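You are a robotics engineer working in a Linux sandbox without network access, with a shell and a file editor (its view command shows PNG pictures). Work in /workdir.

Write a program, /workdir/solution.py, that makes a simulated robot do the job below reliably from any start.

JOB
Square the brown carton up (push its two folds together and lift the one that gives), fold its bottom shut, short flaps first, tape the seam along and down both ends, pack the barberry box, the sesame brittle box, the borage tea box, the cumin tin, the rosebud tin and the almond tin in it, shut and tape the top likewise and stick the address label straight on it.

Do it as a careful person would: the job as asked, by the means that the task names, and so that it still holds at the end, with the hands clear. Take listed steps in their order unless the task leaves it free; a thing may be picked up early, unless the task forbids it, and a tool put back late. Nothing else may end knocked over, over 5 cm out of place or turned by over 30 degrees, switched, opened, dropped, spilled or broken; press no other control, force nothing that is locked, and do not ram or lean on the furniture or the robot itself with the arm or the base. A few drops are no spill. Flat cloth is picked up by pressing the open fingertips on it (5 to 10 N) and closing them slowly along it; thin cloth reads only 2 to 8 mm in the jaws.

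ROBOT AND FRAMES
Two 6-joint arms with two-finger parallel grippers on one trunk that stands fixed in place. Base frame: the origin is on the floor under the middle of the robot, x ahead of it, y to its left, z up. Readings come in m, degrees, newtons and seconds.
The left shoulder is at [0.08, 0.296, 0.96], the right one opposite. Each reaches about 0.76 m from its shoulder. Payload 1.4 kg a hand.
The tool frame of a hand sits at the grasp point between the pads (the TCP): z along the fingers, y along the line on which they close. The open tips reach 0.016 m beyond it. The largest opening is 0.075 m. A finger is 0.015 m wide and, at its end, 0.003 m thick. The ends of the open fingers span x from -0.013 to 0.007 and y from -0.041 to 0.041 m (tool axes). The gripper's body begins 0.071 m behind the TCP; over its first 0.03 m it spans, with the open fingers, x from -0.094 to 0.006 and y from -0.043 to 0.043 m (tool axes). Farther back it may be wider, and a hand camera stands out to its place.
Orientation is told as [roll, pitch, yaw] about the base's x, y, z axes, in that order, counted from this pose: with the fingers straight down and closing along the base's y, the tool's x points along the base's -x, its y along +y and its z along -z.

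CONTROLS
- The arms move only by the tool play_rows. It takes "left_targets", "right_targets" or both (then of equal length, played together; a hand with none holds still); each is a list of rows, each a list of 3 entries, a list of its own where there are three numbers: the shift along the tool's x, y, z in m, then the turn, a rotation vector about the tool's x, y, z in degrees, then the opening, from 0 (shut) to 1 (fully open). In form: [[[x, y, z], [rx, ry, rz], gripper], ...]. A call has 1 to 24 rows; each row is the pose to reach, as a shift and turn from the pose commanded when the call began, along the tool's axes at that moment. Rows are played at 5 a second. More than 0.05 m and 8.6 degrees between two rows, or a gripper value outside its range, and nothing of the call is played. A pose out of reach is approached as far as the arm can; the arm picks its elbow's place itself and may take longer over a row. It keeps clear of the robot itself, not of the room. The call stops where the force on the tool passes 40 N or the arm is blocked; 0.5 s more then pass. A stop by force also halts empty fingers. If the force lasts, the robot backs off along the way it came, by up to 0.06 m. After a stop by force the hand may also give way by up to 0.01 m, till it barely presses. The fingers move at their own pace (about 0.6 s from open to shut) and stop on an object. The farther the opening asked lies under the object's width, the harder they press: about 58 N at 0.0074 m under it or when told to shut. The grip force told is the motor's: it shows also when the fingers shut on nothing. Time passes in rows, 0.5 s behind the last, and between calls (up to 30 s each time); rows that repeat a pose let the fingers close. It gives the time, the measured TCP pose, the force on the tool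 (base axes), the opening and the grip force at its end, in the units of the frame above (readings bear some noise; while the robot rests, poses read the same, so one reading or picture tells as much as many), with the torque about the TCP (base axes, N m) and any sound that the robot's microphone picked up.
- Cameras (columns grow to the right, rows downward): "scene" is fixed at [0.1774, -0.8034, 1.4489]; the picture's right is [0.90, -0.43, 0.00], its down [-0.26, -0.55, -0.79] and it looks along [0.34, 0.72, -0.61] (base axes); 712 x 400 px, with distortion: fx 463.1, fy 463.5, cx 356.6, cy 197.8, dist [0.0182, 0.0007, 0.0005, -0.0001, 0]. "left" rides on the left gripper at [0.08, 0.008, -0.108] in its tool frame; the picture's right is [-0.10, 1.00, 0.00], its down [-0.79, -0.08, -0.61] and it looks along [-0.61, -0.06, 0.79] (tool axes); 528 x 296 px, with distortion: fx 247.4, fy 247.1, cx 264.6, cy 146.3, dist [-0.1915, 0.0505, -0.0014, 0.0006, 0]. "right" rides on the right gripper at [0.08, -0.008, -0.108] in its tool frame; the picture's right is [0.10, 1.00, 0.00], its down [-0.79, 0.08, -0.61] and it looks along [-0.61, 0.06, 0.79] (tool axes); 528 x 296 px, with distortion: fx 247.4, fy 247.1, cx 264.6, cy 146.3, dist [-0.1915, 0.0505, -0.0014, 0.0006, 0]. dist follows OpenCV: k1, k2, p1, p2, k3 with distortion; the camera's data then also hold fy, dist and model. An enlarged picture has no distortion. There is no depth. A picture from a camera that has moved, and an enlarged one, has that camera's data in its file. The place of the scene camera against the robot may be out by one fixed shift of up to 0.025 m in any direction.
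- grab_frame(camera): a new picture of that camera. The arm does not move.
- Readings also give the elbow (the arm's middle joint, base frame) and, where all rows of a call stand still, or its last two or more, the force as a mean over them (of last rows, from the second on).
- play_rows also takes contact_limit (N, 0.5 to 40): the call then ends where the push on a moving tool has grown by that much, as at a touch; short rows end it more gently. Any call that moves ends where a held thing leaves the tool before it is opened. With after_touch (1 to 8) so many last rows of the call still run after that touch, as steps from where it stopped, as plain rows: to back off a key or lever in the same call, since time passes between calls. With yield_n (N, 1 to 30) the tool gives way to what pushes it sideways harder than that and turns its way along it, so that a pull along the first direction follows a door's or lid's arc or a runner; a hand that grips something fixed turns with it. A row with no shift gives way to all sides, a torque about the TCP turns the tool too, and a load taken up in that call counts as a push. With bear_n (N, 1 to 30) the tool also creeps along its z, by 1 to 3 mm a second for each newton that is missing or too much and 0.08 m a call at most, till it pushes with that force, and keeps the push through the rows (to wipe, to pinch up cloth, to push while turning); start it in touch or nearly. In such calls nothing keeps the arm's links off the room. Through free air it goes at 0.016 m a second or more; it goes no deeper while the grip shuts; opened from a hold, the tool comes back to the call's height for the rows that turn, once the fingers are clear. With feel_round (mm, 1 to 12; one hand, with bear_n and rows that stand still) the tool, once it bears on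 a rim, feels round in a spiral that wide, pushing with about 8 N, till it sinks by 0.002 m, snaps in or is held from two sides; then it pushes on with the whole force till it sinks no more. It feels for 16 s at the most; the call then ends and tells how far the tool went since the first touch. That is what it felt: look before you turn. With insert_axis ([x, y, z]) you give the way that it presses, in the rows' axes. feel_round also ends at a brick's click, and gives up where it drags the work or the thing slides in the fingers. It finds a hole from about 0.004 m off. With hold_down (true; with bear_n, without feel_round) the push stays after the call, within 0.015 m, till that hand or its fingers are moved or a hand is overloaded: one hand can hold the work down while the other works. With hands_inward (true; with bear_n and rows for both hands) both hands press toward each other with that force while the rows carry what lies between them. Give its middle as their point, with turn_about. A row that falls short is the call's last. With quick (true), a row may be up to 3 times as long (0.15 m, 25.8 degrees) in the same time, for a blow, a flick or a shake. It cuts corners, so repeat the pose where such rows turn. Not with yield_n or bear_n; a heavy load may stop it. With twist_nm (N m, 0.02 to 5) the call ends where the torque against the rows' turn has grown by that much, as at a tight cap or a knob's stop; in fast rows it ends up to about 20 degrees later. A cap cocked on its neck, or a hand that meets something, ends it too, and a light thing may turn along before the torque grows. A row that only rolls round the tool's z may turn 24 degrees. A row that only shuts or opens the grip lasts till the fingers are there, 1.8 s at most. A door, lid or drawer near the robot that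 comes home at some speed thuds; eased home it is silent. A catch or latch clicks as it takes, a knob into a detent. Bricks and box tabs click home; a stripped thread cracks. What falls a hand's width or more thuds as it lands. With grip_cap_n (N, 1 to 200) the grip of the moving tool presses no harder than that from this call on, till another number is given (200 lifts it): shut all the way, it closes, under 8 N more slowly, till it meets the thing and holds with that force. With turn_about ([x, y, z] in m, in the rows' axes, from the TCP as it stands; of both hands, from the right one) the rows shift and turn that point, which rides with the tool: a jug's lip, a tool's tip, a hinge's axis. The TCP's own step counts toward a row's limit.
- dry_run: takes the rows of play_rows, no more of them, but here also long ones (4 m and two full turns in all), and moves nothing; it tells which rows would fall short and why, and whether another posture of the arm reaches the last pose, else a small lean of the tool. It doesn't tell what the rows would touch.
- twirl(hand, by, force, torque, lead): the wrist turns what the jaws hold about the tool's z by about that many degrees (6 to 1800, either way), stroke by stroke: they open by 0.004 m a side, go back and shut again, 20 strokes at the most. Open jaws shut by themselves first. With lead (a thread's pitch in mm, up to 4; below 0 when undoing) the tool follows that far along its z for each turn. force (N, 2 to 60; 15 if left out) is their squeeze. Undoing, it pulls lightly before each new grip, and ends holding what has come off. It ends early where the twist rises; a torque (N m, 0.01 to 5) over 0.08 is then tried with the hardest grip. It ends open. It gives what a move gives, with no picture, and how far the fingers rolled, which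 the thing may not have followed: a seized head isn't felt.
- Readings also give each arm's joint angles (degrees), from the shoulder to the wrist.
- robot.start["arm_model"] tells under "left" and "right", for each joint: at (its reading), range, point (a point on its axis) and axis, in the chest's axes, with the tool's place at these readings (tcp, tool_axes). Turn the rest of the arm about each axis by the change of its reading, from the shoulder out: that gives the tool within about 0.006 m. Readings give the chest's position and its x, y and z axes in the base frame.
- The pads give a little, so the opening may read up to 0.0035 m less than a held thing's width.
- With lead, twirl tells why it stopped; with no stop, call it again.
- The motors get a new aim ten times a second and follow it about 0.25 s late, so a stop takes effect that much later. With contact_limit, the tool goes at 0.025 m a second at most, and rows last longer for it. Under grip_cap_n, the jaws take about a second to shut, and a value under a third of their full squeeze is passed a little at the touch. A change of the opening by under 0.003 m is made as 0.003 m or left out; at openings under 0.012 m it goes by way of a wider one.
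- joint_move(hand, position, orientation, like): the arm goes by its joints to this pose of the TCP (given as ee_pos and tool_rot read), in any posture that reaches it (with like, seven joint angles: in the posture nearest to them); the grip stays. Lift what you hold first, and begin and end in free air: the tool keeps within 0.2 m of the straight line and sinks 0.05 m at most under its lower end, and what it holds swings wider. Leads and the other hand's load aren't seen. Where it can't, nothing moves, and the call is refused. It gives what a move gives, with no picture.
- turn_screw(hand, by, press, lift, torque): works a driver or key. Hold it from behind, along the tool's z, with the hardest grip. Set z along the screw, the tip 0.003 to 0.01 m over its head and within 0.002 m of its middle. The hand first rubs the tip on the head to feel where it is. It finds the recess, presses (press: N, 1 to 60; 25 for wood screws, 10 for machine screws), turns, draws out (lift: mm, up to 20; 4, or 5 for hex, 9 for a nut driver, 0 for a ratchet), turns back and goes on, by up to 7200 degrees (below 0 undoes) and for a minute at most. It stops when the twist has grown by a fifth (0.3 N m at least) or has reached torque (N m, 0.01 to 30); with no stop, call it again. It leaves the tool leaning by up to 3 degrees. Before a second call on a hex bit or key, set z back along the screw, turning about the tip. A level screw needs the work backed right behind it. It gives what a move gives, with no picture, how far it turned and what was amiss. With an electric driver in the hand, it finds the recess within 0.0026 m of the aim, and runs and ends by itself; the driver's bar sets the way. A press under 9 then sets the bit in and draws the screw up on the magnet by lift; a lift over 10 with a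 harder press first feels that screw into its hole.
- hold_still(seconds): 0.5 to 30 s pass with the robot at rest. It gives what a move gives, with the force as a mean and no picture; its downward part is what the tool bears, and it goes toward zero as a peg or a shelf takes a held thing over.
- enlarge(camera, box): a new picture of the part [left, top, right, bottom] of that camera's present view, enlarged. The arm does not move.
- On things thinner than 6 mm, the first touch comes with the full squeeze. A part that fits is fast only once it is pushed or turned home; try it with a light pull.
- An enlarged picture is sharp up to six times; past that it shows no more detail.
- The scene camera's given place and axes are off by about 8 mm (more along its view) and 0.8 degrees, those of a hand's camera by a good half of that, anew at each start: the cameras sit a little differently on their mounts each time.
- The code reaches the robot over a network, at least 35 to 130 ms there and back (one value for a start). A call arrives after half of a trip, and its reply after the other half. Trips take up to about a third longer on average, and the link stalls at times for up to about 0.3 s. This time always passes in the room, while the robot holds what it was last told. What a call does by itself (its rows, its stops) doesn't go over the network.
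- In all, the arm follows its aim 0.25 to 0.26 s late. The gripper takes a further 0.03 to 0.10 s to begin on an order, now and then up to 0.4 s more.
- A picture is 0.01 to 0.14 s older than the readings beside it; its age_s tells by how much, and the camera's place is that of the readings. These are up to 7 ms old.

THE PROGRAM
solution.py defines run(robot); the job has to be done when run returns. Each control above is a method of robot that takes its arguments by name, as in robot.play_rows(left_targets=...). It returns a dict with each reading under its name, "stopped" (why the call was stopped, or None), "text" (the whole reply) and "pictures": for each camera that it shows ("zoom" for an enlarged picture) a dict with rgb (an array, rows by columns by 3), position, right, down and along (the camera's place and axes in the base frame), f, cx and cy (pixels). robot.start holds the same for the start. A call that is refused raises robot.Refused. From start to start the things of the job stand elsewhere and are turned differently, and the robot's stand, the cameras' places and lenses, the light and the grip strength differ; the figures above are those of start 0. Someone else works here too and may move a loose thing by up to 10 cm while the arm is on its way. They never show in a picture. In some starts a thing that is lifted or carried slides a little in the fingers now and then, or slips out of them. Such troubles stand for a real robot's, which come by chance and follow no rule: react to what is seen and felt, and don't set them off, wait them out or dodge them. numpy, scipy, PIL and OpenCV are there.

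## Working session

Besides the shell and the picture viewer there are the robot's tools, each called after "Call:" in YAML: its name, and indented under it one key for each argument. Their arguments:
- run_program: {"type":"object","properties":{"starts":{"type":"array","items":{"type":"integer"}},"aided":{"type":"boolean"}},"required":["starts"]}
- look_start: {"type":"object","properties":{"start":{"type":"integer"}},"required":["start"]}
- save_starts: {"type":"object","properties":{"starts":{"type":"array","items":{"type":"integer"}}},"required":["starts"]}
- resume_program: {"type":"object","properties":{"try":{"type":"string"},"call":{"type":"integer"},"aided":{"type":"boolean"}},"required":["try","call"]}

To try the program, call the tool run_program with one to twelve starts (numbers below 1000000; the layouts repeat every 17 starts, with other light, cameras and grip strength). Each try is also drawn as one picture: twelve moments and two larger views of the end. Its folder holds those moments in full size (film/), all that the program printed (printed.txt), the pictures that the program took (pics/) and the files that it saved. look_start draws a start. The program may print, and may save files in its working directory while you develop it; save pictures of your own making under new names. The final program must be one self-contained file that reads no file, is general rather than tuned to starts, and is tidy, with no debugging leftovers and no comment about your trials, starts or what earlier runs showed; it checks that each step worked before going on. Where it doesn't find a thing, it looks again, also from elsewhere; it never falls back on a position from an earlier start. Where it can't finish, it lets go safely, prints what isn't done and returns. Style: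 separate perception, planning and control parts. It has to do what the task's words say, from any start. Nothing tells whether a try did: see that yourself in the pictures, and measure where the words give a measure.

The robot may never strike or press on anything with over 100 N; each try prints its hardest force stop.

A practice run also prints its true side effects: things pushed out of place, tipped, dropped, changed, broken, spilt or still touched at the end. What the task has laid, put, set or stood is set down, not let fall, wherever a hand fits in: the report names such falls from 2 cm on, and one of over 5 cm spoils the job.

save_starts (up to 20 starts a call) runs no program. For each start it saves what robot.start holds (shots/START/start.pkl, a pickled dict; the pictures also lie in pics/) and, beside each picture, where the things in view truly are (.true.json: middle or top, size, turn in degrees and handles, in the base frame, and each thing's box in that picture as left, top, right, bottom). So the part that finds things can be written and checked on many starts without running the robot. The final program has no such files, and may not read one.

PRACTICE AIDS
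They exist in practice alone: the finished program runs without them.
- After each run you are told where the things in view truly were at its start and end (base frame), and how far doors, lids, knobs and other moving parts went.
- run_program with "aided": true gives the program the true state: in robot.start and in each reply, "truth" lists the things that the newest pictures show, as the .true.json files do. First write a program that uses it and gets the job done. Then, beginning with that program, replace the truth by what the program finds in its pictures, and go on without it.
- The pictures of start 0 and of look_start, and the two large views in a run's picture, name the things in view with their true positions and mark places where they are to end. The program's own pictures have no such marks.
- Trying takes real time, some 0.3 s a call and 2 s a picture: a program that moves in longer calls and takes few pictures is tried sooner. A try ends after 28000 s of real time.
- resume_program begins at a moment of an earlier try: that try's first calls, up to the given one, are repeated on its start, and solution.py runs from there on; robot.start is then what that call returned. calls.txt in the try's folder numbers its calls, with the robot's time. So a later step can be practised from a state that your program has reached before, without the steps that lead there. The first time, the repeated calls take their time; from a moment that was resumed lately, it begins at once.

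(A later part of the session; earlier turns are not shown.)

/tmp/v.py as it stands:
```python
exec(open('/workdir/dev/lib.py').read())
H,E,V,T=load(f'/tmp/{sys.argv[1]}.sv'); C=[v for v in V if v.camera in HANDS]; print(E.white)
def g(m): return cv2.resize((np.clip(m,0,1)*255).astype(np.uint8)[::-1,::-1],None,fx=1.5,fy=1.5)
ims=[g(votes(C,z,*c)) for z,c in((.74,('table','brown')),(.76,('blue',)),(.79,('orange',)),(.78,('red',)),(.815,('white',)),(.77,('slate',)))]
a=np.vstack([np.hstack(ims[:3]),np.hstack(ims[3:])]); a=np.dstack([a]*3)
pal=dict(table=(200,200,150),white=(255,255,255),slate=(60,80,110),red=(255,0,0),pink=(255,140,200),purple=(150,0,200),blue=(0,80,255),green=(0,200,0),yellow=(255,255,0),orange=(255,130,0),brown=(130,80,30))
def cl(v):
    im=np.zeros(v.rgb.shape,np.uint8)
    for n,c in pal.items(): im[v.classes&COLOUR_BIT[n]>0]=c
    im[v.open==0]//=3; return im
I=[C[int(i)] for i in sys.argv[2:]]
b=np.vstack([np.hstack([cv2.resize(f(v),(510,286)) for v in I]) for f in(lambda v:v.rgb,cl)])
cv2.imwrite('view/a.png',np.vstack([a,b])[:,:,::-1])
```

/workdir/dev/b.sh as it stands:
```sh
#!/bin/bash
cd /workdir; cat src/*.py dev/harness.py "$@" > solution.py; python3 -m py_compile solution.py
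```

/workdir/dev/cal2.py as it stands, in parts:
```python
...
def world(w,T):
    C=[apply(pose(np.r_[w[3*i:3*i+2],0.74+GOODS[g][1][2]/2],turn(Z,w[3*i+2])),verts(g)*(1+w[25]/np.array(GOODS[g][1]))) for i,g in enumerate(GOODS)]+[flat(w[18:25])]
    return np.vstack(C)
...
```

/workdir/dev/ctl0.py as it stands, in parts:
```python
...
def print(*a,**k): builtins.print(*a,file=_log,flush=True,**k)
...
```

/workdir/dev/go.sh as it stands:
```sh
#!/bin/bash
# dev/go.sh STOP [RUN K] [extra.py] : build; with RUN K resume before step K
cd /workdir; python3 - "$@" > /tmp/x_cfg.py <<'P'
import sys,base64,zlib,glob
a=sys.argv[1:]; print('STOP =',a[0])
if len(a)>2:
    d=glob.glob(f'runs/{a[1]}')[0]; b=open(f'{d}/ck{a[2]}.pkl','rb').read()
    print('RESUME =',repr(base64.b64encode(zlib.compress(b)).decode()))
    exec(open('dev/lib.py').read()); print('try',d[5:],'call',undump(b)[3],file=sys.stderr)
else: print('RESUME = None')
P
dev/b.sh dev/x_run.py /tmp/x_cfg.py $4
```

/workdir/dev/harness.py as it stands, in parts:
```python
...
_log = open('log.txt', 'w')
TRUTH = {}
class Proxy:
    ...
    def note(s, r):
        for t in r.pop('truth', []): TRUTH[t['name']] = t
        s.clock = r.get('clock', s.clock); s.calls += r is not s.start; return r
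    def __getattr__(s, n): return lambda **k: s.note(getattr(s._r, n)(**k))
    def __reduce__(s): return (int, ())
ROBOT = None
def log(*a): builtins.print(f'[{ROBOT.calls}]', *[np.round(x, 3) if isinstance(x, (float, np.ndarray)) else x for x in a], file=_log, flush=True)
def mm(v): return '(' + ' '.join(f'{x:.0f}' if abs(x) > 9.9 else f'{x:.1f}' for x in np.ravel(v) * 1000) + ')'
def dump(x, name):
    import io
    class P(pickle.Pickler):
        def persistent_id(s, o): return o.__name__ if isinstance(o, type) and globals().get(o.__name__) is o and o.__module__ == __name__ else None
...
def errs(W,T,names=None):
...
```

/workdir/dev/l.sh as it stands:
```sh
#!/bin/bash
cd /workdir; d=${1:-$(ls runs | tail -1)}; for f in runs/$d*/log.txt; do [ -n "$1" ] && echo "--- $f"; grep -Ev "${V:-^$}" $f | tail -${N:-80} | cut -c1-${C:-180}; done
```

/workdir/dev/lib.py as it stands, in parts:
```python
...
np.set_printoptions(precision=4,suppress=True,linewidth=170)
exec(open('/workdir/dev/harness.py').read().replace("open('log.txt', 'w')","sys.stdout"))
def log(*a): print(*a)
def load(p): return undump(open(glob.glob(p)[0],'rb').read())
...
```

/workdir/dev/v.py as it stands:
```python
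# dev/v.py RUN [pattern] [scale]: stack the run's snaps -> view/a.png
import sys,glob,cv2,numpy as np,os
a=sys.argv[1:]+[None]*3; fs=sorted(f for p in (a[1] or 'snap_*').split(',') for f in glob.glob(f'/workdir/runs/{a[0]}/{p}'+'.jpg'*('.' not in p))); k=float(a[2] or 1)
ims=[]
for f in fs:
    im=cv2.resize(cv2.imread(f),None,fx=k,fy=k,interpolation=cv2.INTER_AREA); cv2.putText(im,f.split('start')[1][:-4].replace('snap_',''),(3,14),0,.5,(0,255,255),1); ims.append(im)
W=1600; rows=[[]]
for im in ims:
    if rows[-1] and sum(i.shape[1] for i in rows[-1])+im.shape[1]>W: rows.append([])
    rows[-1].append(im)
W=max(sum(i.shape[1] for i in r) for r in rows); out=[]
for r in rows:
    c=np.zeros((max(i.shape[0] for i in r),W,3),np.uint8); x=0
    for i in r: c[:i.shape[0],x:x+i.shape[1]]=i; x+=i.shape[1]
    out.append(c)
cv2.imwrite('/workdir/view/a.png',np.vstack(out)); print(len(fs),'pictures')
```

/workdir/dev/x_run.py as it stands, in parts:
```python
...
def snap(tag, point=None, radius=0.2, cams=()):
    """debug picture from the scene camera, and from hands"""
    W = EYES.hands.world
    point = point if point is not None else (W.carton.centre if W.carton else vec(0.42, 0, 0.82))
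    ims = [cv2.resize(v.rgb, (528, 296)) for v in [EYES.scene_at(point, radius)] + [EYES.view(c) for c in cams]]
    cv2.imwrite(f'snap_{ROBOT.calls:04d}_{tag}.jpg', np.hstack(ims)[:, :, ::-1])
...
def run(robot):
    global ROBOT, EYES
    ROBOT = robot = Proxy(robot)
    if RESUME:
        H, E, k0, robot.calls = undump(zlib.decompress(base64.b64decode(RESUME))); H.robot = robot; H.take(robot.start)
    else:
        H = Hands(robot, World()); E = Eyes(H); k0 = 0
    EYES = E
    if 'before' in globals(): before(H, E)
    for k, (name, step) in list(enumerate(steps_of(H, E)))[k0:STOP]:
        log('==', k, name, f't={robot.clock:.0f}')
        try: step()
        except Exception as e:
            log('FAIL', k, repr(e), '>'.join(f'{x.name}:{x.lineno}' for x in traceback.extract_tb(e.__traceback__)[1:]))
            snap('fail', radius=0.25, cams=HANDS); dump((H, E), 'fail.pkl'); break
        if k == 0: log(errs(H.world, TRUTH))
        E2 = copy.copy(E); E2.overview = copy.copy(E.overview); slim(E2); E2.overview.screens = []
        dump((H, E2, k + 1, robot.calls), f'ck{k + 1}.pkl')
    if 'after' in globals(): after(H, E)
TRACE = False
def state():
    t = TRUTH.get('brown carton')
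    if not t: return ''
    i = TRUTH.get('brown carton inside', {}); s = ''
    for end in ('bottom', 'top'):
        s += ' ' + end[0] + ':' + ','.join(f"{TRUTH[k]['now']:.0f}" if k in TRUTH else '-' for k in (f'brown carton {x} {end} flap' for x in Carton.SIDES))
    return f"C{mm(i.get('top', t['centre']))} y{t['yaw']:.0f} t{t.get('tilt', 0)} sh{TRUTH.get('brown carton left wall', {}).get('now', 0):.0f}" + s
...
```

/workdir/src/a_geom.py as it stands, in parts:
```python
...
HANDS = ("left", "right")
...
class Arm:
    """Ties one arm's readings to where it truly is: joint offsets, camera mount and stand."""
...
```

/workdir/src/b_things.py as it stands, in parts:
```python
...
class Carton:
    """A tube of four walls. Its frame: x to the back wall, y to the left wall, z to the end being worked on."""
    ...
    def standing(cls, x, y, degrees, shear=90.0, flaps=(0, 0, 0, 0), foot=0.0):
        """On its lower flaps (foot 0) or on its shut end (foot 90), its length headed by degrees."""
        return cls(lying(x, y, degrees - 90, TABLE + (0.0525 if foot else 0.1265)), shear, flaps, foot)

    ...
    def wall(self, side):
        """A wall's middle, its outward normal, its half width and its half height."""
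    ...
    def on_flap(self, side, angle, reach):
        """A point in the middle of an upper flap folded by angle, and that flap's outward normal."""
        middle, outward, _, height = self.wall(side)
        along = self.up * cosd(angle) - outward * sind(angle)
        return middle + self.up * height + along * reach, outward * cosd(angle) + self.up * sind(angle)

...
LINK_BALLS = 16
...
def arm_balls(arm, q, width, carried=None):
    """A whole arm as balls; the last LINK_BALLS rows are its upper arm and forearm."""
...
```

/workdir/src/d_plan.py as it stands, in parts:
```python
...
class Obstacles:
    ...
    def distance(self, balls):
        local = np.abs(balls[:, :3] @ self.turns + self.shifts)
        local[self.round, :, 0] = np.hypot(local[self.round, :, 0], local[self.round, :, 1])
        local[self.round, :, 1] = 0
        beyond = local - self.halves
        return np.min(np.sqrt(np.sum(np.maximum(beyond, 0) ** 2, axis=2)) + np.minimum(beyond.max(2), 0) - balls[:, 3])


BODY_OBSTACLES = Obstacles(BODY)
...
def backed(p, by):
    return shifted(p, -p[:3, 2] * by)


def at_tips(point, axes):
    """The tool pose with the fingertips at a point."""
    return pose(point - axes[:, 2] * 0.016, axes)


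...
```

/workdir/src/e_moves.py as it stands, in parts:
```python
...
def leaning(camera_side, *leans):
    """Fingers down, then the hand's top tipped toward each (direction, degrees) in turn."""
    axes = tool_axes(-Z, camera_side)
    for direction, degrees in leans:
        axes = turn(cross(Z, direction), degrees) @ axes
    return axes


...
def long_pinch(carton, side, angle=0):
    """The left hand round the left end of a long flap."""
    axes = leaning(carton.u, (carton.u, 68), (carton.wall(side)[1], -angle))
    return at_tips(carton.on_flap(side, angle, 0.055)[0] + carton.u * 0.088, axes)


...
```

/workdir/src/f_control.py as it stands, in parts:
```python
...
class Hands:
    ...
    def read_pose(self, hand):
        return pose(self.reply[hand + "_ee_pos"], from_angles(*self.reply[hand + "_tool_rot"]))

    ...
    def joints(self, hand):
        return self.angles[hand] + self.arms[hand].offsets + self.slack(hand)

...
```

View /workdir/view/a.png

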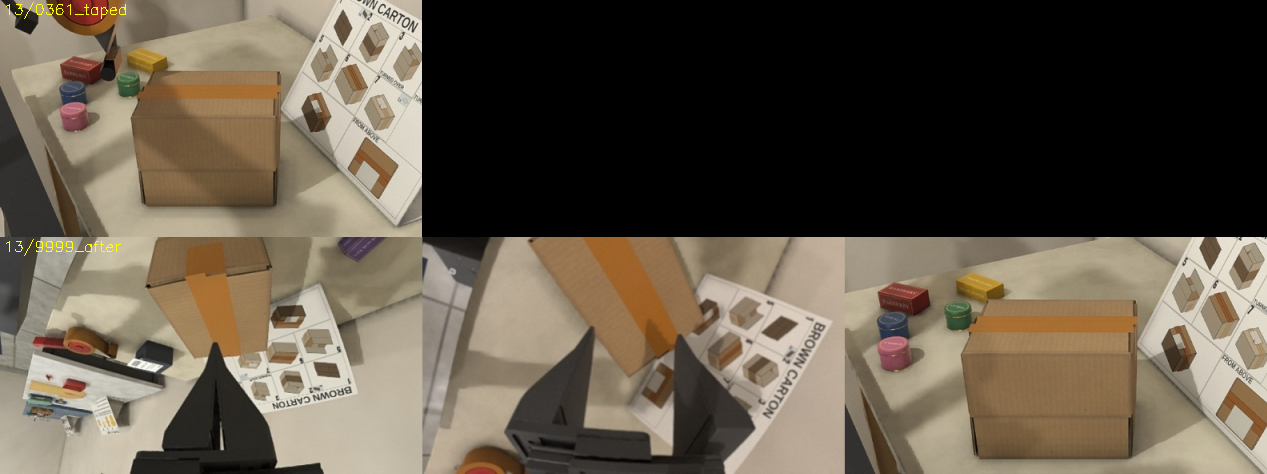

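```bash
cd /workdir && python3 - <<'E'
s=open('dev/x_run.py').read()
s=s.replace("        if k == 0: log(errs(H.world, TRUTH))\n","        if k == 0: log(errs(H.world, TRUTH))\n        elif k >= SNAP_FROM: snap(f'done{k}', radius=0.22); log('done', k, state())\n").replace("TRACE = False","TRACE = False; SNAP_FROM = 7")
open('dev/x_run.py','w').write(s)
E
sed -i "/snap('taped')/d" src/i_work.py; dev/go.sh 24 '078*' 8; sed -n '1,/^class Flat/p' src/h_work.py
```

```text
# ======================================================================================
# The job, piece by piece
# ======================================================================================

class Work:
    """What all pieces of the job share."""

    def __init__(self, hands, eyes):
        self.hands, self.eyes, self.world = hands, eyes, hands.world

    def ease(self, ways, width, *without, enough=0.02, carried=None):
        """How comfortably the hands take their poses among the things on the table."""
        return ease_of(self.hands.arms, ways, self.world.solids(*without)[1:], width, enough, carried)

    def way_in(self, hand, p, by=0.075):
        return way_in(self.hands.arms[hand], p, by)

    def pick(self, name, plan, width, opening, squeeze, weight):
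        """Take a loose thing. plan() gives the hand, the grip, and the pose to close in, both in the thing's frame."""
        hands, places = self.hands, self.world.places
        for _ in range(4):
            hand, grip, closing = plan()
            planned = places[name]
            hands.travel(hand, self.way_in(hand, planned @ closing)[0], opening)
            if not self.eyes.spot(name, [self.eyes.view(hand)]):
                self.eyes.seek(name, hand)
            elif gap(planned @ closing, places[name] @ closing)[0] < 0.012:
                break
        else:
            raise Trouble(f"the {name} does not stay in place")
        way = self.way_in(hand, places[name] @ closing)
        hands.move(**{hand: way})
        hands.settle(hand)
        hands.take_hold(name, width, squeeze, hand)
        hands.held[hand] = Held(name, inverse(grip), weight, GUN_MIDDLE * (name == GUN))
        lifted = shifted(places.pop(name) @ closing, Z * 0.02)
        hands.move(**{hand: [lifted, self.way_in(hand, lifted, 0.055)[0]]})
        hands.check_hold(name, width, hand)
        return hand

    def put(self, hand, place, width, opening):
        """Set what a hand holds down on the table."""
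        hands, held = self.hands, self.hands.held[hand]
        way = self.way_in(hand, place @ inverse(held.place))
        hands.arrive(None, **{hand: way[:2] + [shifted(way[2], Z * 0.006)]})
        hands.check_hold(held.name, width, hand)
        hands.held[hand], self.world.places[held.name] = None, place
        hands.move(0.006, **{hand: Aim(way[2], -Z * 0.5)})
        hands.set_grip(**{hand: opening})
        hands.move(**{hand: way[::-1]})


class Goods(Work):
    """The boxes and tins."""

    SQUEEZE, WEIGHT = 14, 0.7

    def clear(self):
        """Set the goods that are in the way, or hard to get at, where they can be packed from."""
        world, flat = self.world, Flat(self.hands, self.eyes)
        reserved = np.vstack([flat.swept(), self.work_room()])
        pending = [name for name in GOODS if name in world.places and (
            Obstacles(solids_of(name, world.places[name])).distance(reserved) < 0.015 or not self.packable(name, world.places[name], True))]
        pending.sort(key=lambda name: -np.linalg.norm(world.places[name][:3, 3] - ARM_BASE["left"]))
        needed = {name: self.hand_room(name) for name in pending}

        def kept_free(name):
            return np.vstack([reserved] + [needed[other] for other in pending if other != name])

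        while pending:
            name = best_of(pending, lambda name: self.plan_fetch(name, kept_free(name))[0], "the goods", 0.6)
            self.fetch(name, kept_free(name))
            pending.remove(name)

    def hand_room(self, name):
        """Balls that fill the room which the left hand needs near the table to take a good."""
        poses = [self.world.places[name] @ closing for _, closing in fetching_grips(name)]
        p = best_of(poses, lambda p: max(1e-3, self.grip_ease(name, "left", p, True)), f"the {name}", 0.7)
        balls = put(p, hand_balls(75))
        return balls[balls[:, 2] - balls[:, 3] < TABLE + 0.06]

    @staticmethod
    def work_room():
        spots = (SHORT_SPOT, LONG_SPOT, PACKING_SPOT)
        return np.array([(x, y, TABLE + 0.02, 0.155) for x, y, _ in spots])

    def opening(self, name):
        return min(FULL_OPENING, width_of(name) + 0.022)

    def grip_ease(self, name, hand, p, alone=False):
        without = list(GOODS) if alone else [name]
        return self.ease({hand: self.way_in(hand, p)}, self.opening(name), *without, "carton", enough=0.012)

    def packing_spin(self, name, place, alone=False):
        """The ease of the best packing grip on a good at a place, and that grip's spin."""
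        return max((self.grip_ease(name, "left", place @ packing_grip(name, spin), alone), spin) for spin in spins_of(name))

    def packable(self, name, place, alone=False):
        return self.packing_spin(name, place, alone)[0] > 0.5

    def free_places(self, name, reserved):
        """Places on the table's left part, the roomiest and handiest first."""
        world = self.world
        others = Obstacles(world.solids(name)[1:])
        options = []
        for x, y in itertools.product(np.arange(0.24, 0.6, 0.025), np.arange(0.2, 0.7, 0.025)):
            point = vec(x, y, TABLE + GOODS[name].half[2])
            ball, radial = np.r_[point, GOODS[name].half[0]][None], point - ARM_BASE["left"]
            room = min(balls_apart(ball, reserved) * 3 - 0.045, others.distance(ball), world.room_on_table(point) * 2 - 0.07)
            if room > 0.02:
                cost = abs(np.linalg.norm(radial[:2]) - 0.38) * 0.2 - min(room, 0.055)
                options += [(cost + abs(skew) * 0.0003, lying(x, y, heading(radial) + 90 + skew, point[2])) for skew in (0, 25, -25)]
        return [place for _, place in sorted(options, key=lambda option: option[0])]

    def plan_fetch(self, name, reserved):
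        """Ease, hand, grip, closing pose and new place for moving a good."""
        place, targets, best = self.world.places[name], self.free_places(name, reserved)[:45], (0, None, None, None, None)
        targets = list(itertools.islice((t for t in targets if self.packable(name, t)), 8))
        for (grip, closing), hand in itertools.product(fetching_grips(name), HANDS):
            first = self.grip_ease(name, hand, place @ closing)
            for target, spin in itertools.product(targets if first > best[0] else (), spins_of(name)):
                turned = target @ pose(axes=turn(Z, spin))
                ease = min(first, self.grip_ease(name, hand, turned @ grip))
                if ease > best[0]:
                    best = ease, hand, grip, closing, turned
                if ease == first:
                    break
            if best[0] > 0.7:
                break
        return best

    def fetch(self, name, reserved):
        plans = []

        def plan():
            plans.append(best_of([self.plan_fetch(name, reserved)], lambda found: found[0], f"the {name}"))
            return plans[-1][1:4]

        hand = self.pick(name, plan, width_of(name), self.opening(name), self.SQUEEZE, self.WEIGHT)
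        log('fetch', name, hand, plans[-1][0], plans[-1][4][:2, 3], self.hands.width(hand))  #D
        self.put(hand, plans[-1][4], width_of(name), self.opening(name))

    def pack(self, name):
        world, hands = self.world, self.hands
        hands.park("right")
        self.eyes.seek(name, "left")
        if not self.packable(name, world.places[name]):
            self.fetch(name, self.work_room())

        def plan():
            ease, spin = self.packing_spin(name, world.places[name])
            if ease <= 0:
                raise Trouble(f"there is no room to take the {name}")
            return "left", packing_grip(name, spin), packing_grip(name, spin)

        self.pick(name, plan, width_of(name), self.opening(name), self.SQUEEZE, self.WEIGHT)
        arm = hands.arms["left"]
        hands.travel("left", way_into_carton(arm, world.carton, name)[0])
        way = way_into_carton(arm, world.carton, name)
        hands.move(left=way[1])
        hands.settle("left")
        hands.move(left=way[2:])
        hands.check_hold(name, width_of(name), "left")
        log('packed', name, mm(hands.lag('left')), hands.width('left'))  #D
        hands.set_grip(left=width_of(name) + 0.006)
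        hands.held["left"] = None
        world.packed.append(name)
        hands.move(left=way[::-1])


class Flat(Work):try 078_start13 call 370
```

Call:
resume_program:
  try: "078_start13"
  call: 370
  aided: true

```text
start 13: the program ran to its end; ended at 819 s after 72 calls; force stops 0; side effects: sesame brittle box was let fall 5 cm into its place; picture: runs/079_start13/film.png
truly, at the start (base frame, m): brown carton middle [0.398, 0.084, 0.742], turned -90.0 degrees; barberry box middle [0.627, 0.404, 0.758], turned -34.0 degrees; brown carton inside top [0.353, 0.084, 0.818], turned -90.0 degrees; sesame brittle box middle [0.387, 0.292, 0.755], turned 38.0 degrees; borage tea box middle [0.587, 0.266, 0.76], turned -62.0 degrees; cumin tin middle [0.424, 0.397, 0.759], turned -56.0 degrees; rosebud tin middle [0.282, 0.316, 0.76], turned 137.0 degrees; almond tin middle [0.305, 0.409, 0.76], turned -60.0 degrees; address label middle [0.558, -0.449, 0.815], turned -81.0 degrees; brown carton back bottom flap middle [0.308, -0.065, 0.751], turned to 0.0 degrees (shut 90.0, open 0.0); brown carton right bottom flap middle [0.311, -0.1, 0.744], turned to -0.0 degrees (shut 90.0, open 0.0); brown carton front bottom flap middle [0.309, 0.085, 0.742], turned to 0.0 degrees (shut 90.0, open 0.0); brown carton left bottom flap middle [0.313, 0.12, 0.748], turned to 0.0 degrees (shut 90.0, open 0.0); brown carton back wall middle [0.397, -0.066, 0.751], turned to 178.0 degrees (shut 90.0, open 0.0); brown carton right wall middle [0.396, -0.101, 0.744], turned to 2.0 degrees (shut 90.0, open 0.0); brown carton left wall middle [0.398, 0.119, 0.748], turned to 2.0 degrees (shut 90.0, open 0.0)
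truly, at the end (base frame, m): brown carton middle [0.479, 0.041, 0.792], turned -123.0 degrees; barberry box middle [0.355, 0.523, 0.758], turned -54.0 degrees; sesame brittle box middle [0.507, 0.491, 0.755], turned 110.0 degrees; borage tea box middle [0.587, 0.266, 0.76], turned -62.0 degrees; cumin tin middle [0.424, 0.397, 0.759], turned -56.0 degrees; rosebud tin middle [0.282, 0.316, 0.76], turned 137.0 degrees; almond tin middle [0.305, 0.409, 0.76], turned -60.0 degrees; address label middle [0.558, -0.449, 0.815], turned -81.0 degrees; brown carton left top flap middle [0.474, 0.174, 0.877], turned to -1.2 degrees (shut 90.0, open 0.0); brown carton left wall middle [0.474, 0.174, 0.792], turned to 87.4 degrees (shut 90.0, open 0.0); brown carton left bottom flap middle [0.454, 0.141, 0.746], turned to 89.9 degrees (shut 90.0, open 0.0); red tape gun middle [0.309, -0.549, 0.769], turned 35.0 degrees; brown carton back top flap middle [0.347, 0.12, 0.881], turned to 0.2 degrees (shut 90.0, open 0.0); brown carton back wall middle [0.347, 0.12, 0.792], turned to 92.6 degrees (shut 90.0, open 0.0); brown carton back bottom flap middle [0.379, 0.099, 0.742], turned to 90.2 degrees (shut 90.0, open 0.0)
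truly, parts that move: brown carton back bottom flap turns from 90 (shut) to 0 (open) degrees: 0 at the start, 0 to 90.3 on the way, 90.2 at the end; brown carton right bottom flap turns from 90 (shut) to 0 (open) degrees: -0 at the start, -0 to 103.6 on the way, 89.9 at the end; brown carton front bottom flap turns from 90 (shut) to 0 (open) degrees: 0 at the start, -1.5 to 90.3 on the way, 90.2 at the end; brown carton left bottom flap turns from 90 (shut) to 0 (open) degrees: 0 at the start, 0 to 102.8 on the way, 89.9 at the end; brown carton back wall turns from 90 (shut) to 0 (open) degrees: 178 at the start, 91.4 to 178 on the way, 92.6 at the end; brown carton right wall turns from 90 (shut) to 0 (open) degrees: 2 at the start, 2 to 88.1 on the way, 87.4 at the end; brown carton left wall turns from 90 (shut) to 0 (open) degrees: 2 at the start, 2 to 88.6 on the way, 87.4 at the end; brown carton left top flap turns from 90 (shut) to 0 (open) degrees: -1.3 at the start, -1.3 to -1.2 on the way, -1.2 at the end
```

```bash
cd /workdir && N=60 dev/l.sh | cut -c1-150; python3 dev/v.py '079*' 'snap_*' 0.6
```

```text
[370] == 8 turn the carton over t=676
[378] FIT (458 1.9) [149.8  87.4  90.   90.   90.   90. ] moved (-0.1 -1.5) n466 s0.90 err (9.0 -0.9 0.5) -0.2d
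[387] clamp ['(1.7 1.6 -7.2)', '(9.5 1.0 0.4)']
[396] clamp ['(9.5 -0.2 -11)', '(6.0 0.3 -9.1)']
[407] FIT (413 0.7) [-1.3 90.1 -1.  -1.1 -0.1  3.3] moved (-0.4 0.7) n454 s0.88 err (6.9 -2.3 0.5) 0.7d
[408] done 8 C(413 -1.0 940) y178 t90 sh87 b:90,90,90,90 t:-1,1,2,1
[408] == 9 set the carton for packing t=765
[408] lead ('left', 'front', -1, 15) 13
[425] FIT (421 77) [56.7 90.1 -1.6  1.5  0.2  2.5] moved (0.7 -3.1) n490 s0.83 err (6.1 -6.3 0.5) -0.3d
[426] done 9 C(414 83 748) y-123 t90 sh87 b:90,90,90,90 t:-1,1,2,0
[426] == 10 pack the sesame brittle box t=800
[428] SPOT True sesa 9,1,-0.4d
[430] SPOT True sesa 10,0,-0.4d
[439] FAIL 10 Trouble('a move ended early (stopped in row 1 (left hand): the held thing left the tool; the commanded pose is now the measured one)') p
3 pictures
```

View /workdir/view/a.png

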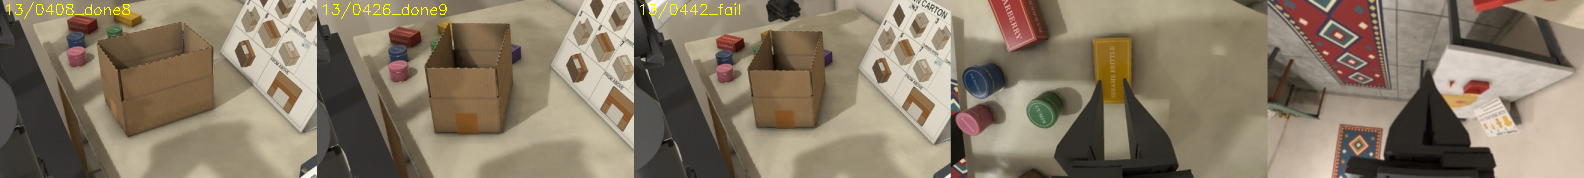

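```bash
cd /workdir && tail -14 runs/079_start13/calls.txt | cut -c1-260; N=1 C=400 dev/l.sh; head -c 600 runs/079_start13/printed.txt
```

```text
429 807.6 s play_rows
430 807.7 s grab_frame
431 809.3 s play_rows
432 810.4 s play_rows
433 811.2 s play_rows
434 812.0 s play_rows
435 814.2 s play_rows
436 815.4 s play_rows
437 817.0 s play_rows
438 818.0 s play_rows
439 818.8 s joint_move
440 818.9 s enlarge
441 819.0 s grab_frame
442 819.1 s grab_frame
[439] FAIL 10 Trouble('a move ended early (stopped in row 1 (left hand): the held thing left the tool; the commanded pose is now the measured one)') pack:1891>travel:1510>play:2553>play:1439
```

```bash
cd /workdir && python3 - <<'E'
s=open('dev/harness.py').read()
s=s.replace("    def __getattr__(s, n): return lambda **k: s.note(getattr(s._r, n)(**k))","""    def __getattr__(s, n):
        def call(**k):
            r = s.note(getattr(s._r, n)(**k))
            if 'left_grip_width' in r and n not in ('grab_frame', 'enlarge'):
                f = [x for x in traceback.extract_stack() if x.name not in ('play', 'move', 'set_grip', 'settle', 'call', 'take_hold', 'arrive')][-1]
                builtins.print(s.calls, f'{s.clock:.0f}', f.name, *[f"{h[0].upper()}{len(k.get(h + '_targets', []))} z{r[h + '_ee_pos'][2]:.3f} w{r[h + '_grip_width'] * 1e3:.1f} g{r[h + '_grip_force']:.0f}" for h in HANDS if h + '_targets' in k], r.get('stopped') or '', *[l for l in r.get('text', '').splitlines() if l.startswith('heard')], file=_calls, flush=True)
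            return r
        return call""").replace("TRUTH = {}","TRUTH = {}; _calls = open('moves.txt', 'w')")
open('dev/harness.py','w').write(s)
E
dev/go.sh 24 '079*' 10
```

```text
try 079_start13 call 426
```

Call:
resume_program:
  try: "079_start13"
  call: 426
  aided: true

```text
start 13: the program ran to its end; ended at 1243 s after 234 calls; force stops 0; side effects: pc carton back top is still touched; picture: runs/080_start13/film.png
truly, at the start (base frame, m): brown carton middle [0.398, 0.084, 0.742], turned -90.0 degrees; barberry box middle [0.627, 0.404, 0.758], turned -34.0 degrees; brown carton inside top [0.353, 0.084, 0.818], turned -90.0 degrees; sesame brittle box middle [0.387, 0.292, 0.755], turned 38.0 degrees; borage tea box middle [0.587, 0.266, 0.76], turned -62.0 degrees; cumin tin middle [0.424, 0.397, 0.759], turned -56.0 degrees; rosebud tin middle [0.282, 0.316, 0.76], turned 137.0 degrees; almond tin middle [0.305, 0.409, 0.76], turned -60.0 degrees; address label middle [0.558, -0.449, 0.815], turned -81.0 degrees; brown carton back bottom flap middle [0.308, -0.065, 0.751], turned to 0.0 degrees (shut 90.0, open 0.0); brown carton right bottom flap middle [0.311, -0.1, 0.744], turned to -0.0 degrees (shut 90.0, open 0.0); brown carton front bottom flap middle [0.309, 0.085, 0.742], turned to 0.0 degrees (shut 90.0, open 0.0); brown carton left bottom flap middle [0.313, 0.12, 0.748], turned to 0.0 degrees (shut 90.0, open 0.0); brown carton back wall middle [0.397, -0.066, 0.751], turned to 178.0 degrees (shut 90.0, open 0.0); brown carton right wall middle [0.396, -0.101, 0.744], turned to 2.0 degrees (shut 90.0, open 0.0); brown carton left wall middle [0.398, 0.119, 0.748], turned to 2.0 degrees (shut 90.0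, open 0.0)
truly, at the end (base frame, m): brown carton middle [0.408, -0.07, 0.792], turned 149.0 degrees; address label middle [0.558, -0.449, 0.815], turned -81.0 degrees; brown carton right top flap middle [0.384, 0.035, 0.84], turned to 89.0 degrees (shut 90.0, open 0.0); brown carton front top flap middle [0.408, -0.071, 0.881], turned to -0.2 degrees (shut 90.0, open 0.0); brown carton right wall middle [0.351, 0.055, 0.792], turned to 88.3 degrees (shut 90.0, open 0.0); brown carton back top flap middle [0.466, 0.032, 0.856], turned to 70.2 degrees (shut 90.0, open 0.0); brown carton right bottom flap middle [0.384, 0.035, 0.745], turned to 89.7 degrees (shut 90.0, open 0.0); brown carton left top flap middle [0.509, -0.043, 0.841], turned to 87.8 degrees (shut 90.0, open 0.0); brown carton back wall middle [0.485, 0.063, 0.792], turned to 91.7 degrees (shut 90.0, open 0.0); brown carton front bottom flap middle [0.428, -0.038, 0.742], turned to 90.0 degrees (shut 90.0, open 0.0); brown carton left wall middle [0.542, -0.062, 0.792], turned to 88.3 degrees (shut 90.0, open 0.0); carton leaflet middle [0.754, -0.06, 0.873], turned -94.0 degrees; label feeder middle [0.584, -0.444, 0.777], turned -81.0 degrees
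truly, parts that move: brown carton back bottom flap turns from 90 (shut) to 0 (open) degrees: 0 at the start, 0 to 90.3 on the way, 90 at the end; brown carton right bottom flap turns from 90 (shut) to 0 (open) degrees: -0 at the start, -0 to 90 on the way, 89.7 at the end; brown carton front bottom flap turns from 90 (shut) to 0 (open) degrees: 0 at the start, 0 to 90.3 on the way, 90 at the end; brown carton left bottom flap turns from 90 (shut) to 0 (open) degrees: 0 at the start, 0 to 90 on the way, 89.7 at the end; brown carton back wall turns from 90 (shut) to 0 (open) degrees: 178 at the start, 91.7 to 178 on the way, 91.7 at the end; brown carton right wall turns from 90 (shut) to 0 (open) degrees: 2 at the start, 2 to 88.3 on the way, 88.3 at the end; brown carton left wall turns from 90 (shut) to 0 (open) degrees: 2 at the start, 2 to 88.3 on the way, 88.3 at the end; brown carton front top flap turns from 90 (shut) to 0 (open) degrees: 2 at the start, -0.7 to 2 on the way, -0.2 at the end
```

```bash
cd /workdir && N=30 dev/l.sh | cut -c1-150; head -16 runs/080_start13/moves.txt | cut -c1-150
```

```text
[560] == 15 pack the rosebud tin t=1059
[562] SPOT True rose 10,-1
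[564] SPOT True rose 8,0
[577] packed rosebud tin (-0.2 2.6 -1.5) 0.051
[580] done 15 C(346 120 792) y57 t90 sh87 b:90,90,90,90 t:-1,1,-0,-0
[580] == 16 pack the cumin tin t=1093
[582] SPOT True cumi 10,-1
[584] SPOT True cumi 8,2
[598] packed cumin tin (0.3 1.8 -0.8) 0.049
[601] done 16 C(346 120 792) y57 t90 sh87 b:90,90,90,90 t:-1,1,-0,-0
[601] == 17 fold the short top flaps t=1132
[608] FIT (420 77) [56.9 90.1  0.9 -0.3  0.2  0.6] moved (-0.5 -0.5) n494 s0.84 err (9.5 -1.0 0.5) -0.1d
[620] FIT (429 3.3) [93.8 90.   0.9 -0.3  0.2  0.6] moved (-1.5 3.3) n357 s0.90 err (8.7 2.2 -0.5) 0.8d
[620] shear 90.047 [0.429 0.003 0.792] 93.758
[621] fold left 12 (-2.1 -3.6 1.3) (5.0 -3.7 1.5)
[622] fold left 18 (-1.6 -0.4 0.1) (5.1 -3.6 1.8)
[623] fold left 75 (-1.9 -0.7 1.8) (4.0 -1.7 2.0)
[624] fold left 105 (0.9 -2.5 8.3) (3.5 -1.1 1.6)
[625] fold left 126 (4.1 -2.9 2.4) (2.7 -0.7 1.6)
[626] fold left 35 (-0.3 1.1 2.7) (3.4 -0.5 1.7)
[633] fold right 12 (4.0 6.1 1.5) (1.2 0.7 0.3)
[634] fold right 18 (4.1 5.5 1.0) (1.2 0.8 0.6)
[635] fold right 75 (4.1 5.4 7.6) (1.0 0.5 0.3)
[636] fold right 105 (3.2 6.2 11) (0.2 -0.9 0.3)
[637] fold right 126 (4.2 5.2 2.7) (-0.2 -1.9 0.4)
[638] fold right 35 (-0.5 0.6 4.9) (1.1 0.2 0.4)
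[646] FIT (457 -4.7) [148.8  90.1  75.   75.    0.2   0.6] moved (1.9 -4.7) n431 s0.79 err (8.1 -0.6 0.5) -0.2d
[647] done 17 C(409 -70 792) y149 t90 sh87 b:90,90,90,90 t:72,72,-0,0
[647] == 18 fold the long top flaps t=1224
[657] FAIL 18 Trouble("a move ended early (left hand out of reach, approached as far as the arm can: row 11 (row 11: the arm would meet the robot's bo
427 803 travel L9 z0.917 w29.8 g0 
429 808 travel L18 z0.847 w69.9 g0 
431 809 pick L5 z0.773 w69.9 g0 
432 810 pick L1 z0.768 w69.9 g0 
433 811 pick L1 z0.768 w69.9 g0 
434 812 pick L1 z0.768 w69.9 g0 
435 814 pick L1 z0.771 w47.5 g9 
436 815 pick L3 z0.771 w47.5 g9 
437 817 pick L5 z0.839 w47.5 g9 
438 822 travel L24 z1.005 w47.5 g9 
439 823 travel L2 z0.994 w47.5 g9 
440 825 pack L3 z0.938 w47.5 g10 
441 825 pack L1 z0.938 w47.5 g9 
442 826 pack L1 z0.937 w47.5 g9 
443 829 pack L10 z0.788 w47.5 g10 
444 830 pack L1 z0.788 w54.5 g0 
```

```bash
cd /workdir && V='fold |SPOT|==' N=60 C=260 dev/l.sh | head -24; python3 - <<'E'
import cv2,glob,numpy as np
f=sorted(glob.glob('/workdir/runs/080_start13/snap_*'))
ims=[cv2.imread(x)[:,:528] for x in f]; ims=[cv2.resize(i[:,100:428],None,fx=.8,fy=.8) for i in ims]
ims+=[ims[0]*0]*(-len(ims)%5); cv2.imwrite('/workdir/view/a.png',np.vstack([np.hstack(ims[i:i+5]) for i in range(0,len(ims),5)]))
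E
```

```text
[443] packed sesame brittle box (1.2 -0.4 -0.0) 0.048
[446] done 10 C(479 41 792) y-123 t90 sh87 b:90,90,90,90 t:-1,1,2,0
[461] packed almond tin (1.0 2.4 -2.0) 0.053
[464] done 11 C(479 41 792) y-123 t90 sh87 b:90,90,90,90 t:-1,1,2,0
[464] lead ('left', 'back', 1, 30) 12
[482] FIT (423 80) [72.2 90.   1.   0.6  1.5  0.6] moved (2.7 -0.2) n464 s0.79 err (9.4 0.0 0.5) 0.2d
[482] lead ('left', 'front', 1, 15) 13
[499] FIT (421 78) [56.9 90.1  0.8  0.3  0.1  0.8] moved (0.6 -2.4) n507 s0.85 err (10 -0.5 0.5) -0.1d
[500] done 12 C(346 120 792) y57 t90 sh87 b:90,90,90,90 t:-1,1,-0,-0
[517] packed barberry box (-3.1 2.2 -1.0) 0.049
[520] done 13 C(346 120 792) y57 t90 sh87 b:90,90,90,90 t:-1,1,-0,-0
[535] fetch borage tea box left 0.849 [0.365 0.525] 0.045
[557] packed borage tea box (-0.5 -0.6 -1.2) 0.045
[560] done 14 C(346 120 792) y57 t90 sh87 b:90,90,90,90 t:-1,1,-0,-0
[577] packed rosebud tin (-0.2 2.6 -1.5) 0.051
[580] done 15 C(346 120 792) y57 t90 sh87 b:90,90,90,90 t:-1,1,-0,-0
[598] packed cumin tin (0.3 1.8 -0.8) 0.049
[601] done 16 C(346 120 792) y57 t90 sh87 b:90,90,90,90 t:-1,1,-0,-0
[608] FIT (420 77) [56.9 90.1  0.9 -0.3  0.2  0.6] moved (-0.5 -0.5) n494 s0.84 err (9.5 -1.0 0.5) -0.1d
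[620] FIT (429 3.3) [93.8 90.   0.9 -0.3  0.2  0.6] moved (-1.5 3.3) n357 s0.90 err (8.7 2.2 -0.5) 0.8d
[620] shear 90.047 [0.429 0.003 0.792] 93.758
[646] FIT (457 -4.7) [148.8  90.1  75.   75.    0.2   0.6] moved (1.9 -4.7) n431 s0.79 err (8.1 -0.6 0.5) -0.2d
[647] done 17 C(409 -70 792) y149 t90 sh87 b:90,90,90,90 t:72,72,-0,0
[657] FAIL 18 Trouble("a move ended early (left hand out of reach, approached as far as the arm can: row 11 (row 11: the arm would meet the robot's body; short by 0.005 m and 4.0 degrees))") fold_longs:2219>crease_long:2202>twist_long:2197>move:1463>play:2560>
```

View /workdir/view/a.png

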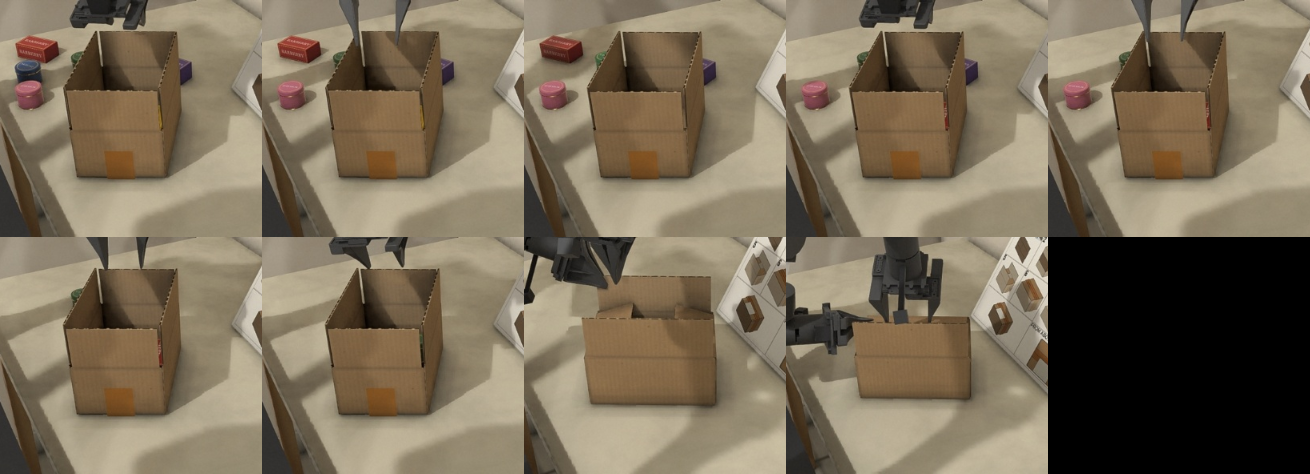

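```bash
cd /workdir && cat > /tmp/t.py <<'E'
exec(open('dev/lib.py').read())
H,E=load('runs/080_start13/fail.pkl')[:2]
print(H.angles['left'], H.read_pose('left')[:3,3], H.arms['left'].offsets)
B=arm_balls(Arm('left'),H.angles['left'],.003)[:-LINK_BALLS]
d=[BODY_OBSTACLES.distance(b[None]) for b in B]
for k in np.argsort(d)[:5]: print(k,len(B),B[k],d[k])
c=H.world.carton
for side in('back','front'):
  for a in (0,40,60,70,78):
    q,m=H.arms['left'].joints(long_pinch(c,side,a)); B=arm_balls(Arm('left'),q-H.arms['left'].offsets,.003)[:-LINK_BALLS]; d=[BODY_OBSTACLES.distance(b[None]) for b in B]; k=np.argmin(d)
    print(side,a,np.round(q),round(m),k,B[k],round(d[k],3))
E
python3 /tmp/t.py; grep -rh "meet the robot" runs/*/printed.txt runs/*/log.txt 2>/dev/null | wc -l; head -c 1500 dev/fitb2.py
```

```text
[-59.6026  39.5064 148.1508 -85.1382  49.1197  63.9986] [0.3732 0.0662 0.8607] [-0.001   0.1541  0.2473 -1.9916 -0.5115 -1.7088]
292 293 [0.1521 0.1046 0.914  0.033 ] -0.00899339740448199
291 293 [0.1866 0.1248 0.9145 0.033 ] -0.004490484296395952
290 293 [0.2061 0.0524 0.8987 0.03  ] 0.0052193659087071825
278 293 [0.2321 0.0479 0.8953 0.028 ] 0.03235368939499539
277 293 [0.2517 0.0445 0.8927 0.028 ] 0.05171347568358017
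back 0 [-27.   1. 152. -40.  -4.   1.] 23 291 [0.2374 0.2331 1.0365 0.033 ] 0.087
back 40 [-50.  14. 152. -55.  31.  31.] 23 290 [0.2346 0.0945 0.9684 0.03  ] 0.07
back 60 [-57.  30. 150. -73.  44.  50.] 17 292 [0.1601 0.1106 0.9466 0.033 ] 0.024
back 70 [-59.  39. 148. -85.  48.  62.] 5 292 [0.1552 0.1033 0.9157 0.033 ] -0.007
back 78 [-60.  47. 146. -94.  50.  72.] -4 292 [0.1525 0.0997 0.8886 0.033 ] -0.034
front 0 [-59.   7. 144. -36.  25. -12.] 31 287 [0.207  0.0617 0.8622 0.018 ] 0.017
front 40 [-37.  13. 156. -61.  -8. -40.] 20 287 [0.2132 0.0688 0.8541 0.018 ] 0.023
front 60 [-29.  30. 157. -85. -21. -58.] 5 287 [0.216  0.0701 0.8481 0.018 ] 0.026
front 70 [-27.  41. 155. -97. -25. -69.] -7 292 [0.216  0.1993 0.9099 0.033 ] 0.015
front 78 [ -25.   50.  153. -107.  -27.  -77.] -17 292 [0.2185 0.2031 0.8837 0.033 ] 0.014
6
exec(open('/workdir/dev/fitb.py').read().split('def hull')[0])
B=np.array(B); OK=np.array(OK)
def sph(p):
    S=[(-0.003,0.036,0.01,0.008),tuple(p[4:8]),tuple(p[8:12]),tuple(p[12:16])]
    S=S+[(a,-b,c,r) for a,b,c,r in S]+[(0.08,-0.008,-0.108,p[16]),(-0.044,0,-0.167,p[17])]
    return np.array(S)
def clear(T,p):
    S=sph(p); P=np.einsum('nij,kj->nki',T[:,:3,:3],S[:,:3])+T[:,None,:3,3]
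    f=lambda q:np.linalg.norm(np.maximum(q,0),axis=-1)+np.minimum(q.max(-1),0)
    a=f(np.stack([P[...,0]-p[0],P[...,2]-p[1]],-1)); b=f(np.stack([np.hypot(P[...,0]-0.06,P[...,1]+0.3)-p[2],P[...,2]-p[3]],-1))
    return np.minimum(a,b)-S[:,3]
p0=np.array([0.17,0.87,0.06,1.02, -0.02,0.05,-0.04,0.015, -0.08,0.04,-0.085,0.02, -0.01,0.04,-0.085,0.02, 0.02,0.035])
best=None; rng=np.random.default_rng(0)
def res(p): return np.r_[clear(B,p).min(1),np.minimum(0,clear(OK,p).min(1)),(p-p0)*0.05]
for k in range(30):
    s=optimize.least_squares(res,p0+rng.normal(0,0.012,len(p0)),loss='cauchy',f_scale=0.003)
    if best is None or s.cost<best.cost: best=s
s=best; print(s.x[:4]); print(sph(s.x)); print(np.percentile(s.fun[:len(B)],[0,5,25,50,75,95,100]),np.bincount(clear(B,s.x).argmin(1)))
T=pose((0.2348,-0.0317,0.896),flapgrip('right',level(87),28,30)); print(clear(T[None],s.x))
```

```bash
cd /workdir && cat > /tmp/t.py <<'E'
exec(open('dev/lib.py').read())
A=Arm('left')
def lp(c,side,a,pitch): return at_tips(c.on_flap(side,a,.055)[0]+c.u*.088, leaning(c.u,(c.u,pitch),(c.wall(side)[1],-a)))
def sc(c,side,pitch,top=78):
    m=99;b=9
    for p in [lp(c,side,a,pitch) for a in(0,45,top)]+[backed(lp(c,side,a,pitch),.05) for a in (0,44)]:
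        q,mm_=A.joints(p); m=min(m,mm_); b=min(b,BODY_OBSTACLES.distance(arm_balls(A,q,.003)[:-LINK_BALLS]))
    return m,b*1e3
for foot in (0,90):
  for x,y,h in [(.455,0,150),(.48,0,150),(.5,0,150),(.455,0,135),(.48,0,135),(.48,-.03,140),(.455,-.04,135),(.455,0,120),(.48,-.03,120),(.45,-.05,120),(.5,-.04,135)]:
    c=Carton.standing(x,y,h,foot=foot); out=[]
    for side in('back','front'):
        r=[(min(m,b/1.5),p,round(m),round(b)) for p in range(35,95,5) for m,b in [sc(c,side,p)]]
        out.append(max(r)[1:])
    print(foot,x,y,h,out)
E
python3 /tmp/t.py
```

```text
0 0.455 0 150 [(60, 24, 45), (45, 28, 67)]
0 0.48 0 150 [(55, 26, 56), (45, 30, 89)]
0 0.5 0 150 [(55, 29, 58), (45, 29, 107)]
0 0.455 0 135 [(45, 29, 59), (60, 22, 68)]
0 0.48 0 135 [(40, 31, 68), (60, 26, 86)]
0 0.48 -0.03 140 [(50, 31, 58), (50, 27, 100)]
0 0.455 -0.04 135 [(45, 29, 61), (55, 28, 80)]
0 0.455 0 120 [(35, 27, 62), (70, 17, 74)]
0 0.48 -0.03 120 [(35, 27, 69), (70, 21, 94)]
0 0.45 -0.05 120 [(35, 31, 64), (70, 20, 70)]
0 0.5 -0.04 135 [(45, 34, 68), (60, 27, 97)]
90 0.455 0 150 [(40, 11, 29), (35, 21, 55)]
90 0.48 0 150 [(40, 13, 31), (40, 24, 59)]
90 0.5 0 150 [(45, 19, 23), (40, 24, 75)]
90 0.455 0 135 [(35, 22, 4), (50, 17, 40)]
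90 0.48 0 135 [(35, 25, 15), (55, 20, 43)]
90 0.48 -0.03 140 [(35, 17, 27), (45, 22, 61)]
90 0.455 -0.04 135 [(35, 19, 9), (50, 21, 40)]
90 0.455 0 120 [(35, 8, -8), (65, 12, 53)]
90 0.48 -0.03 120 [(35, 15, 13), (65, 16, 78)]
90 0.45 -0.05 120 [(35, 17, -6), (60, 15, 51)]
90 0.5 -0.04 135 [(35, 24, 33), (55, 21, 60)]
```

```bash
cd /workdir && cat >> /tmp/t.py <<'E'
print()
for side in('back','front'):
  for x in (.455,.48,.5):
    r=[]
    for y in (-.1,-.05,0,.05,.1):
      for h in range(100,200,10):
        c=Carton.standing(x,y,h,foot=90); m,b=sc(c,side,68); r.append((min(m,b/1.5),y,h,round(m),round(b)))
    print(side,x,[t[1:] for t in sorted(r)[::-1][:5]])
for x,y,h in[(.48,-.03,140),(.49,-.04,135),(.49,-.02,140),(.5,-.05,135),(.5,0,145),(.49,0,150)]:
    c=Carton.standing(x,y,h,foot=90); print(x,y,h,[np.round(sc(c,s,68,t)) for t in (72,78) for s in('back','front')])
E
sed -i 's/^for foot in (0,90):/for foot in ():/' /tmp/t.py; python3 /tmp/t.py
```

```text
back 0.455 [(-0.1, 100, -4, 53), (-0.1, 120, -7, -6), (-0.1, 110, -7, 20), (-0.05, 170, 8, -12), (-0.1, 170, 6, -12)]
back 0.48 [(-0.1, 100, 0, 77), (0.05, 180, 6, 0), (-0.05, 180, 3, 0), (0, 180, 4, 0), (-0.1, 180, 2, 0)]
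back 0.5 [(0.05, 180, 8, 11), (0, 180, 6, 20), (-0.05, 180, 4, 20), (-0.1, 100, 4, 97), (0.1, 190, 4, 11)]
front 0.455 [(-0.1, 110, 17, 93), (0, 120, 14, 43), (-0.05, 110, 11, 86), (-0.1, 120, 11, 53), (-0.05, 120, 10, 53)]
front 0.48 [(-0.1, 110, 16, 118), (-0.1, 120, 15, 78), (-0.05, 120, 15, 78), (0, 120, 15, 65), (0.1, 130, 11, 22)]
front 0.5 [(-0.05, 120, 19, 98), (-0.1, 120, 19, 98), (-0.1, 110, 15, 138), (0, 120, 14, 83), (0.05, 130, 11, 47)]
0.48 -0.03 140 [array([ -1., -15.]), array([ 1., 18.]), array([ -7., -24.]), array([-6., 18.])]
0.49 -0.04 135 [array([-1., -2.]), array([ 7., 40.]), array([-7., -8.]), array([ 1., 40.])]
0.49 -0.02 140 [array([-2., -9.]), array([ 2., 28.]), array([ -8., -16.]), array([-4., 28.])]
0.5 -0.05 135 [array([2., 7.]), array([ 9., 50.]), array([-4.,  2.]), array([ 3., 50.])]
0.5 0 145 [array([-1., -6.]), array([-0., 28.]), array([ -7., -13.]), array([-7., 28.])]
0.49 0 150 [array([  3., -14.]), array([-6., 10.]), array([ -4., -24.]), array([-12.,  10.])]
```

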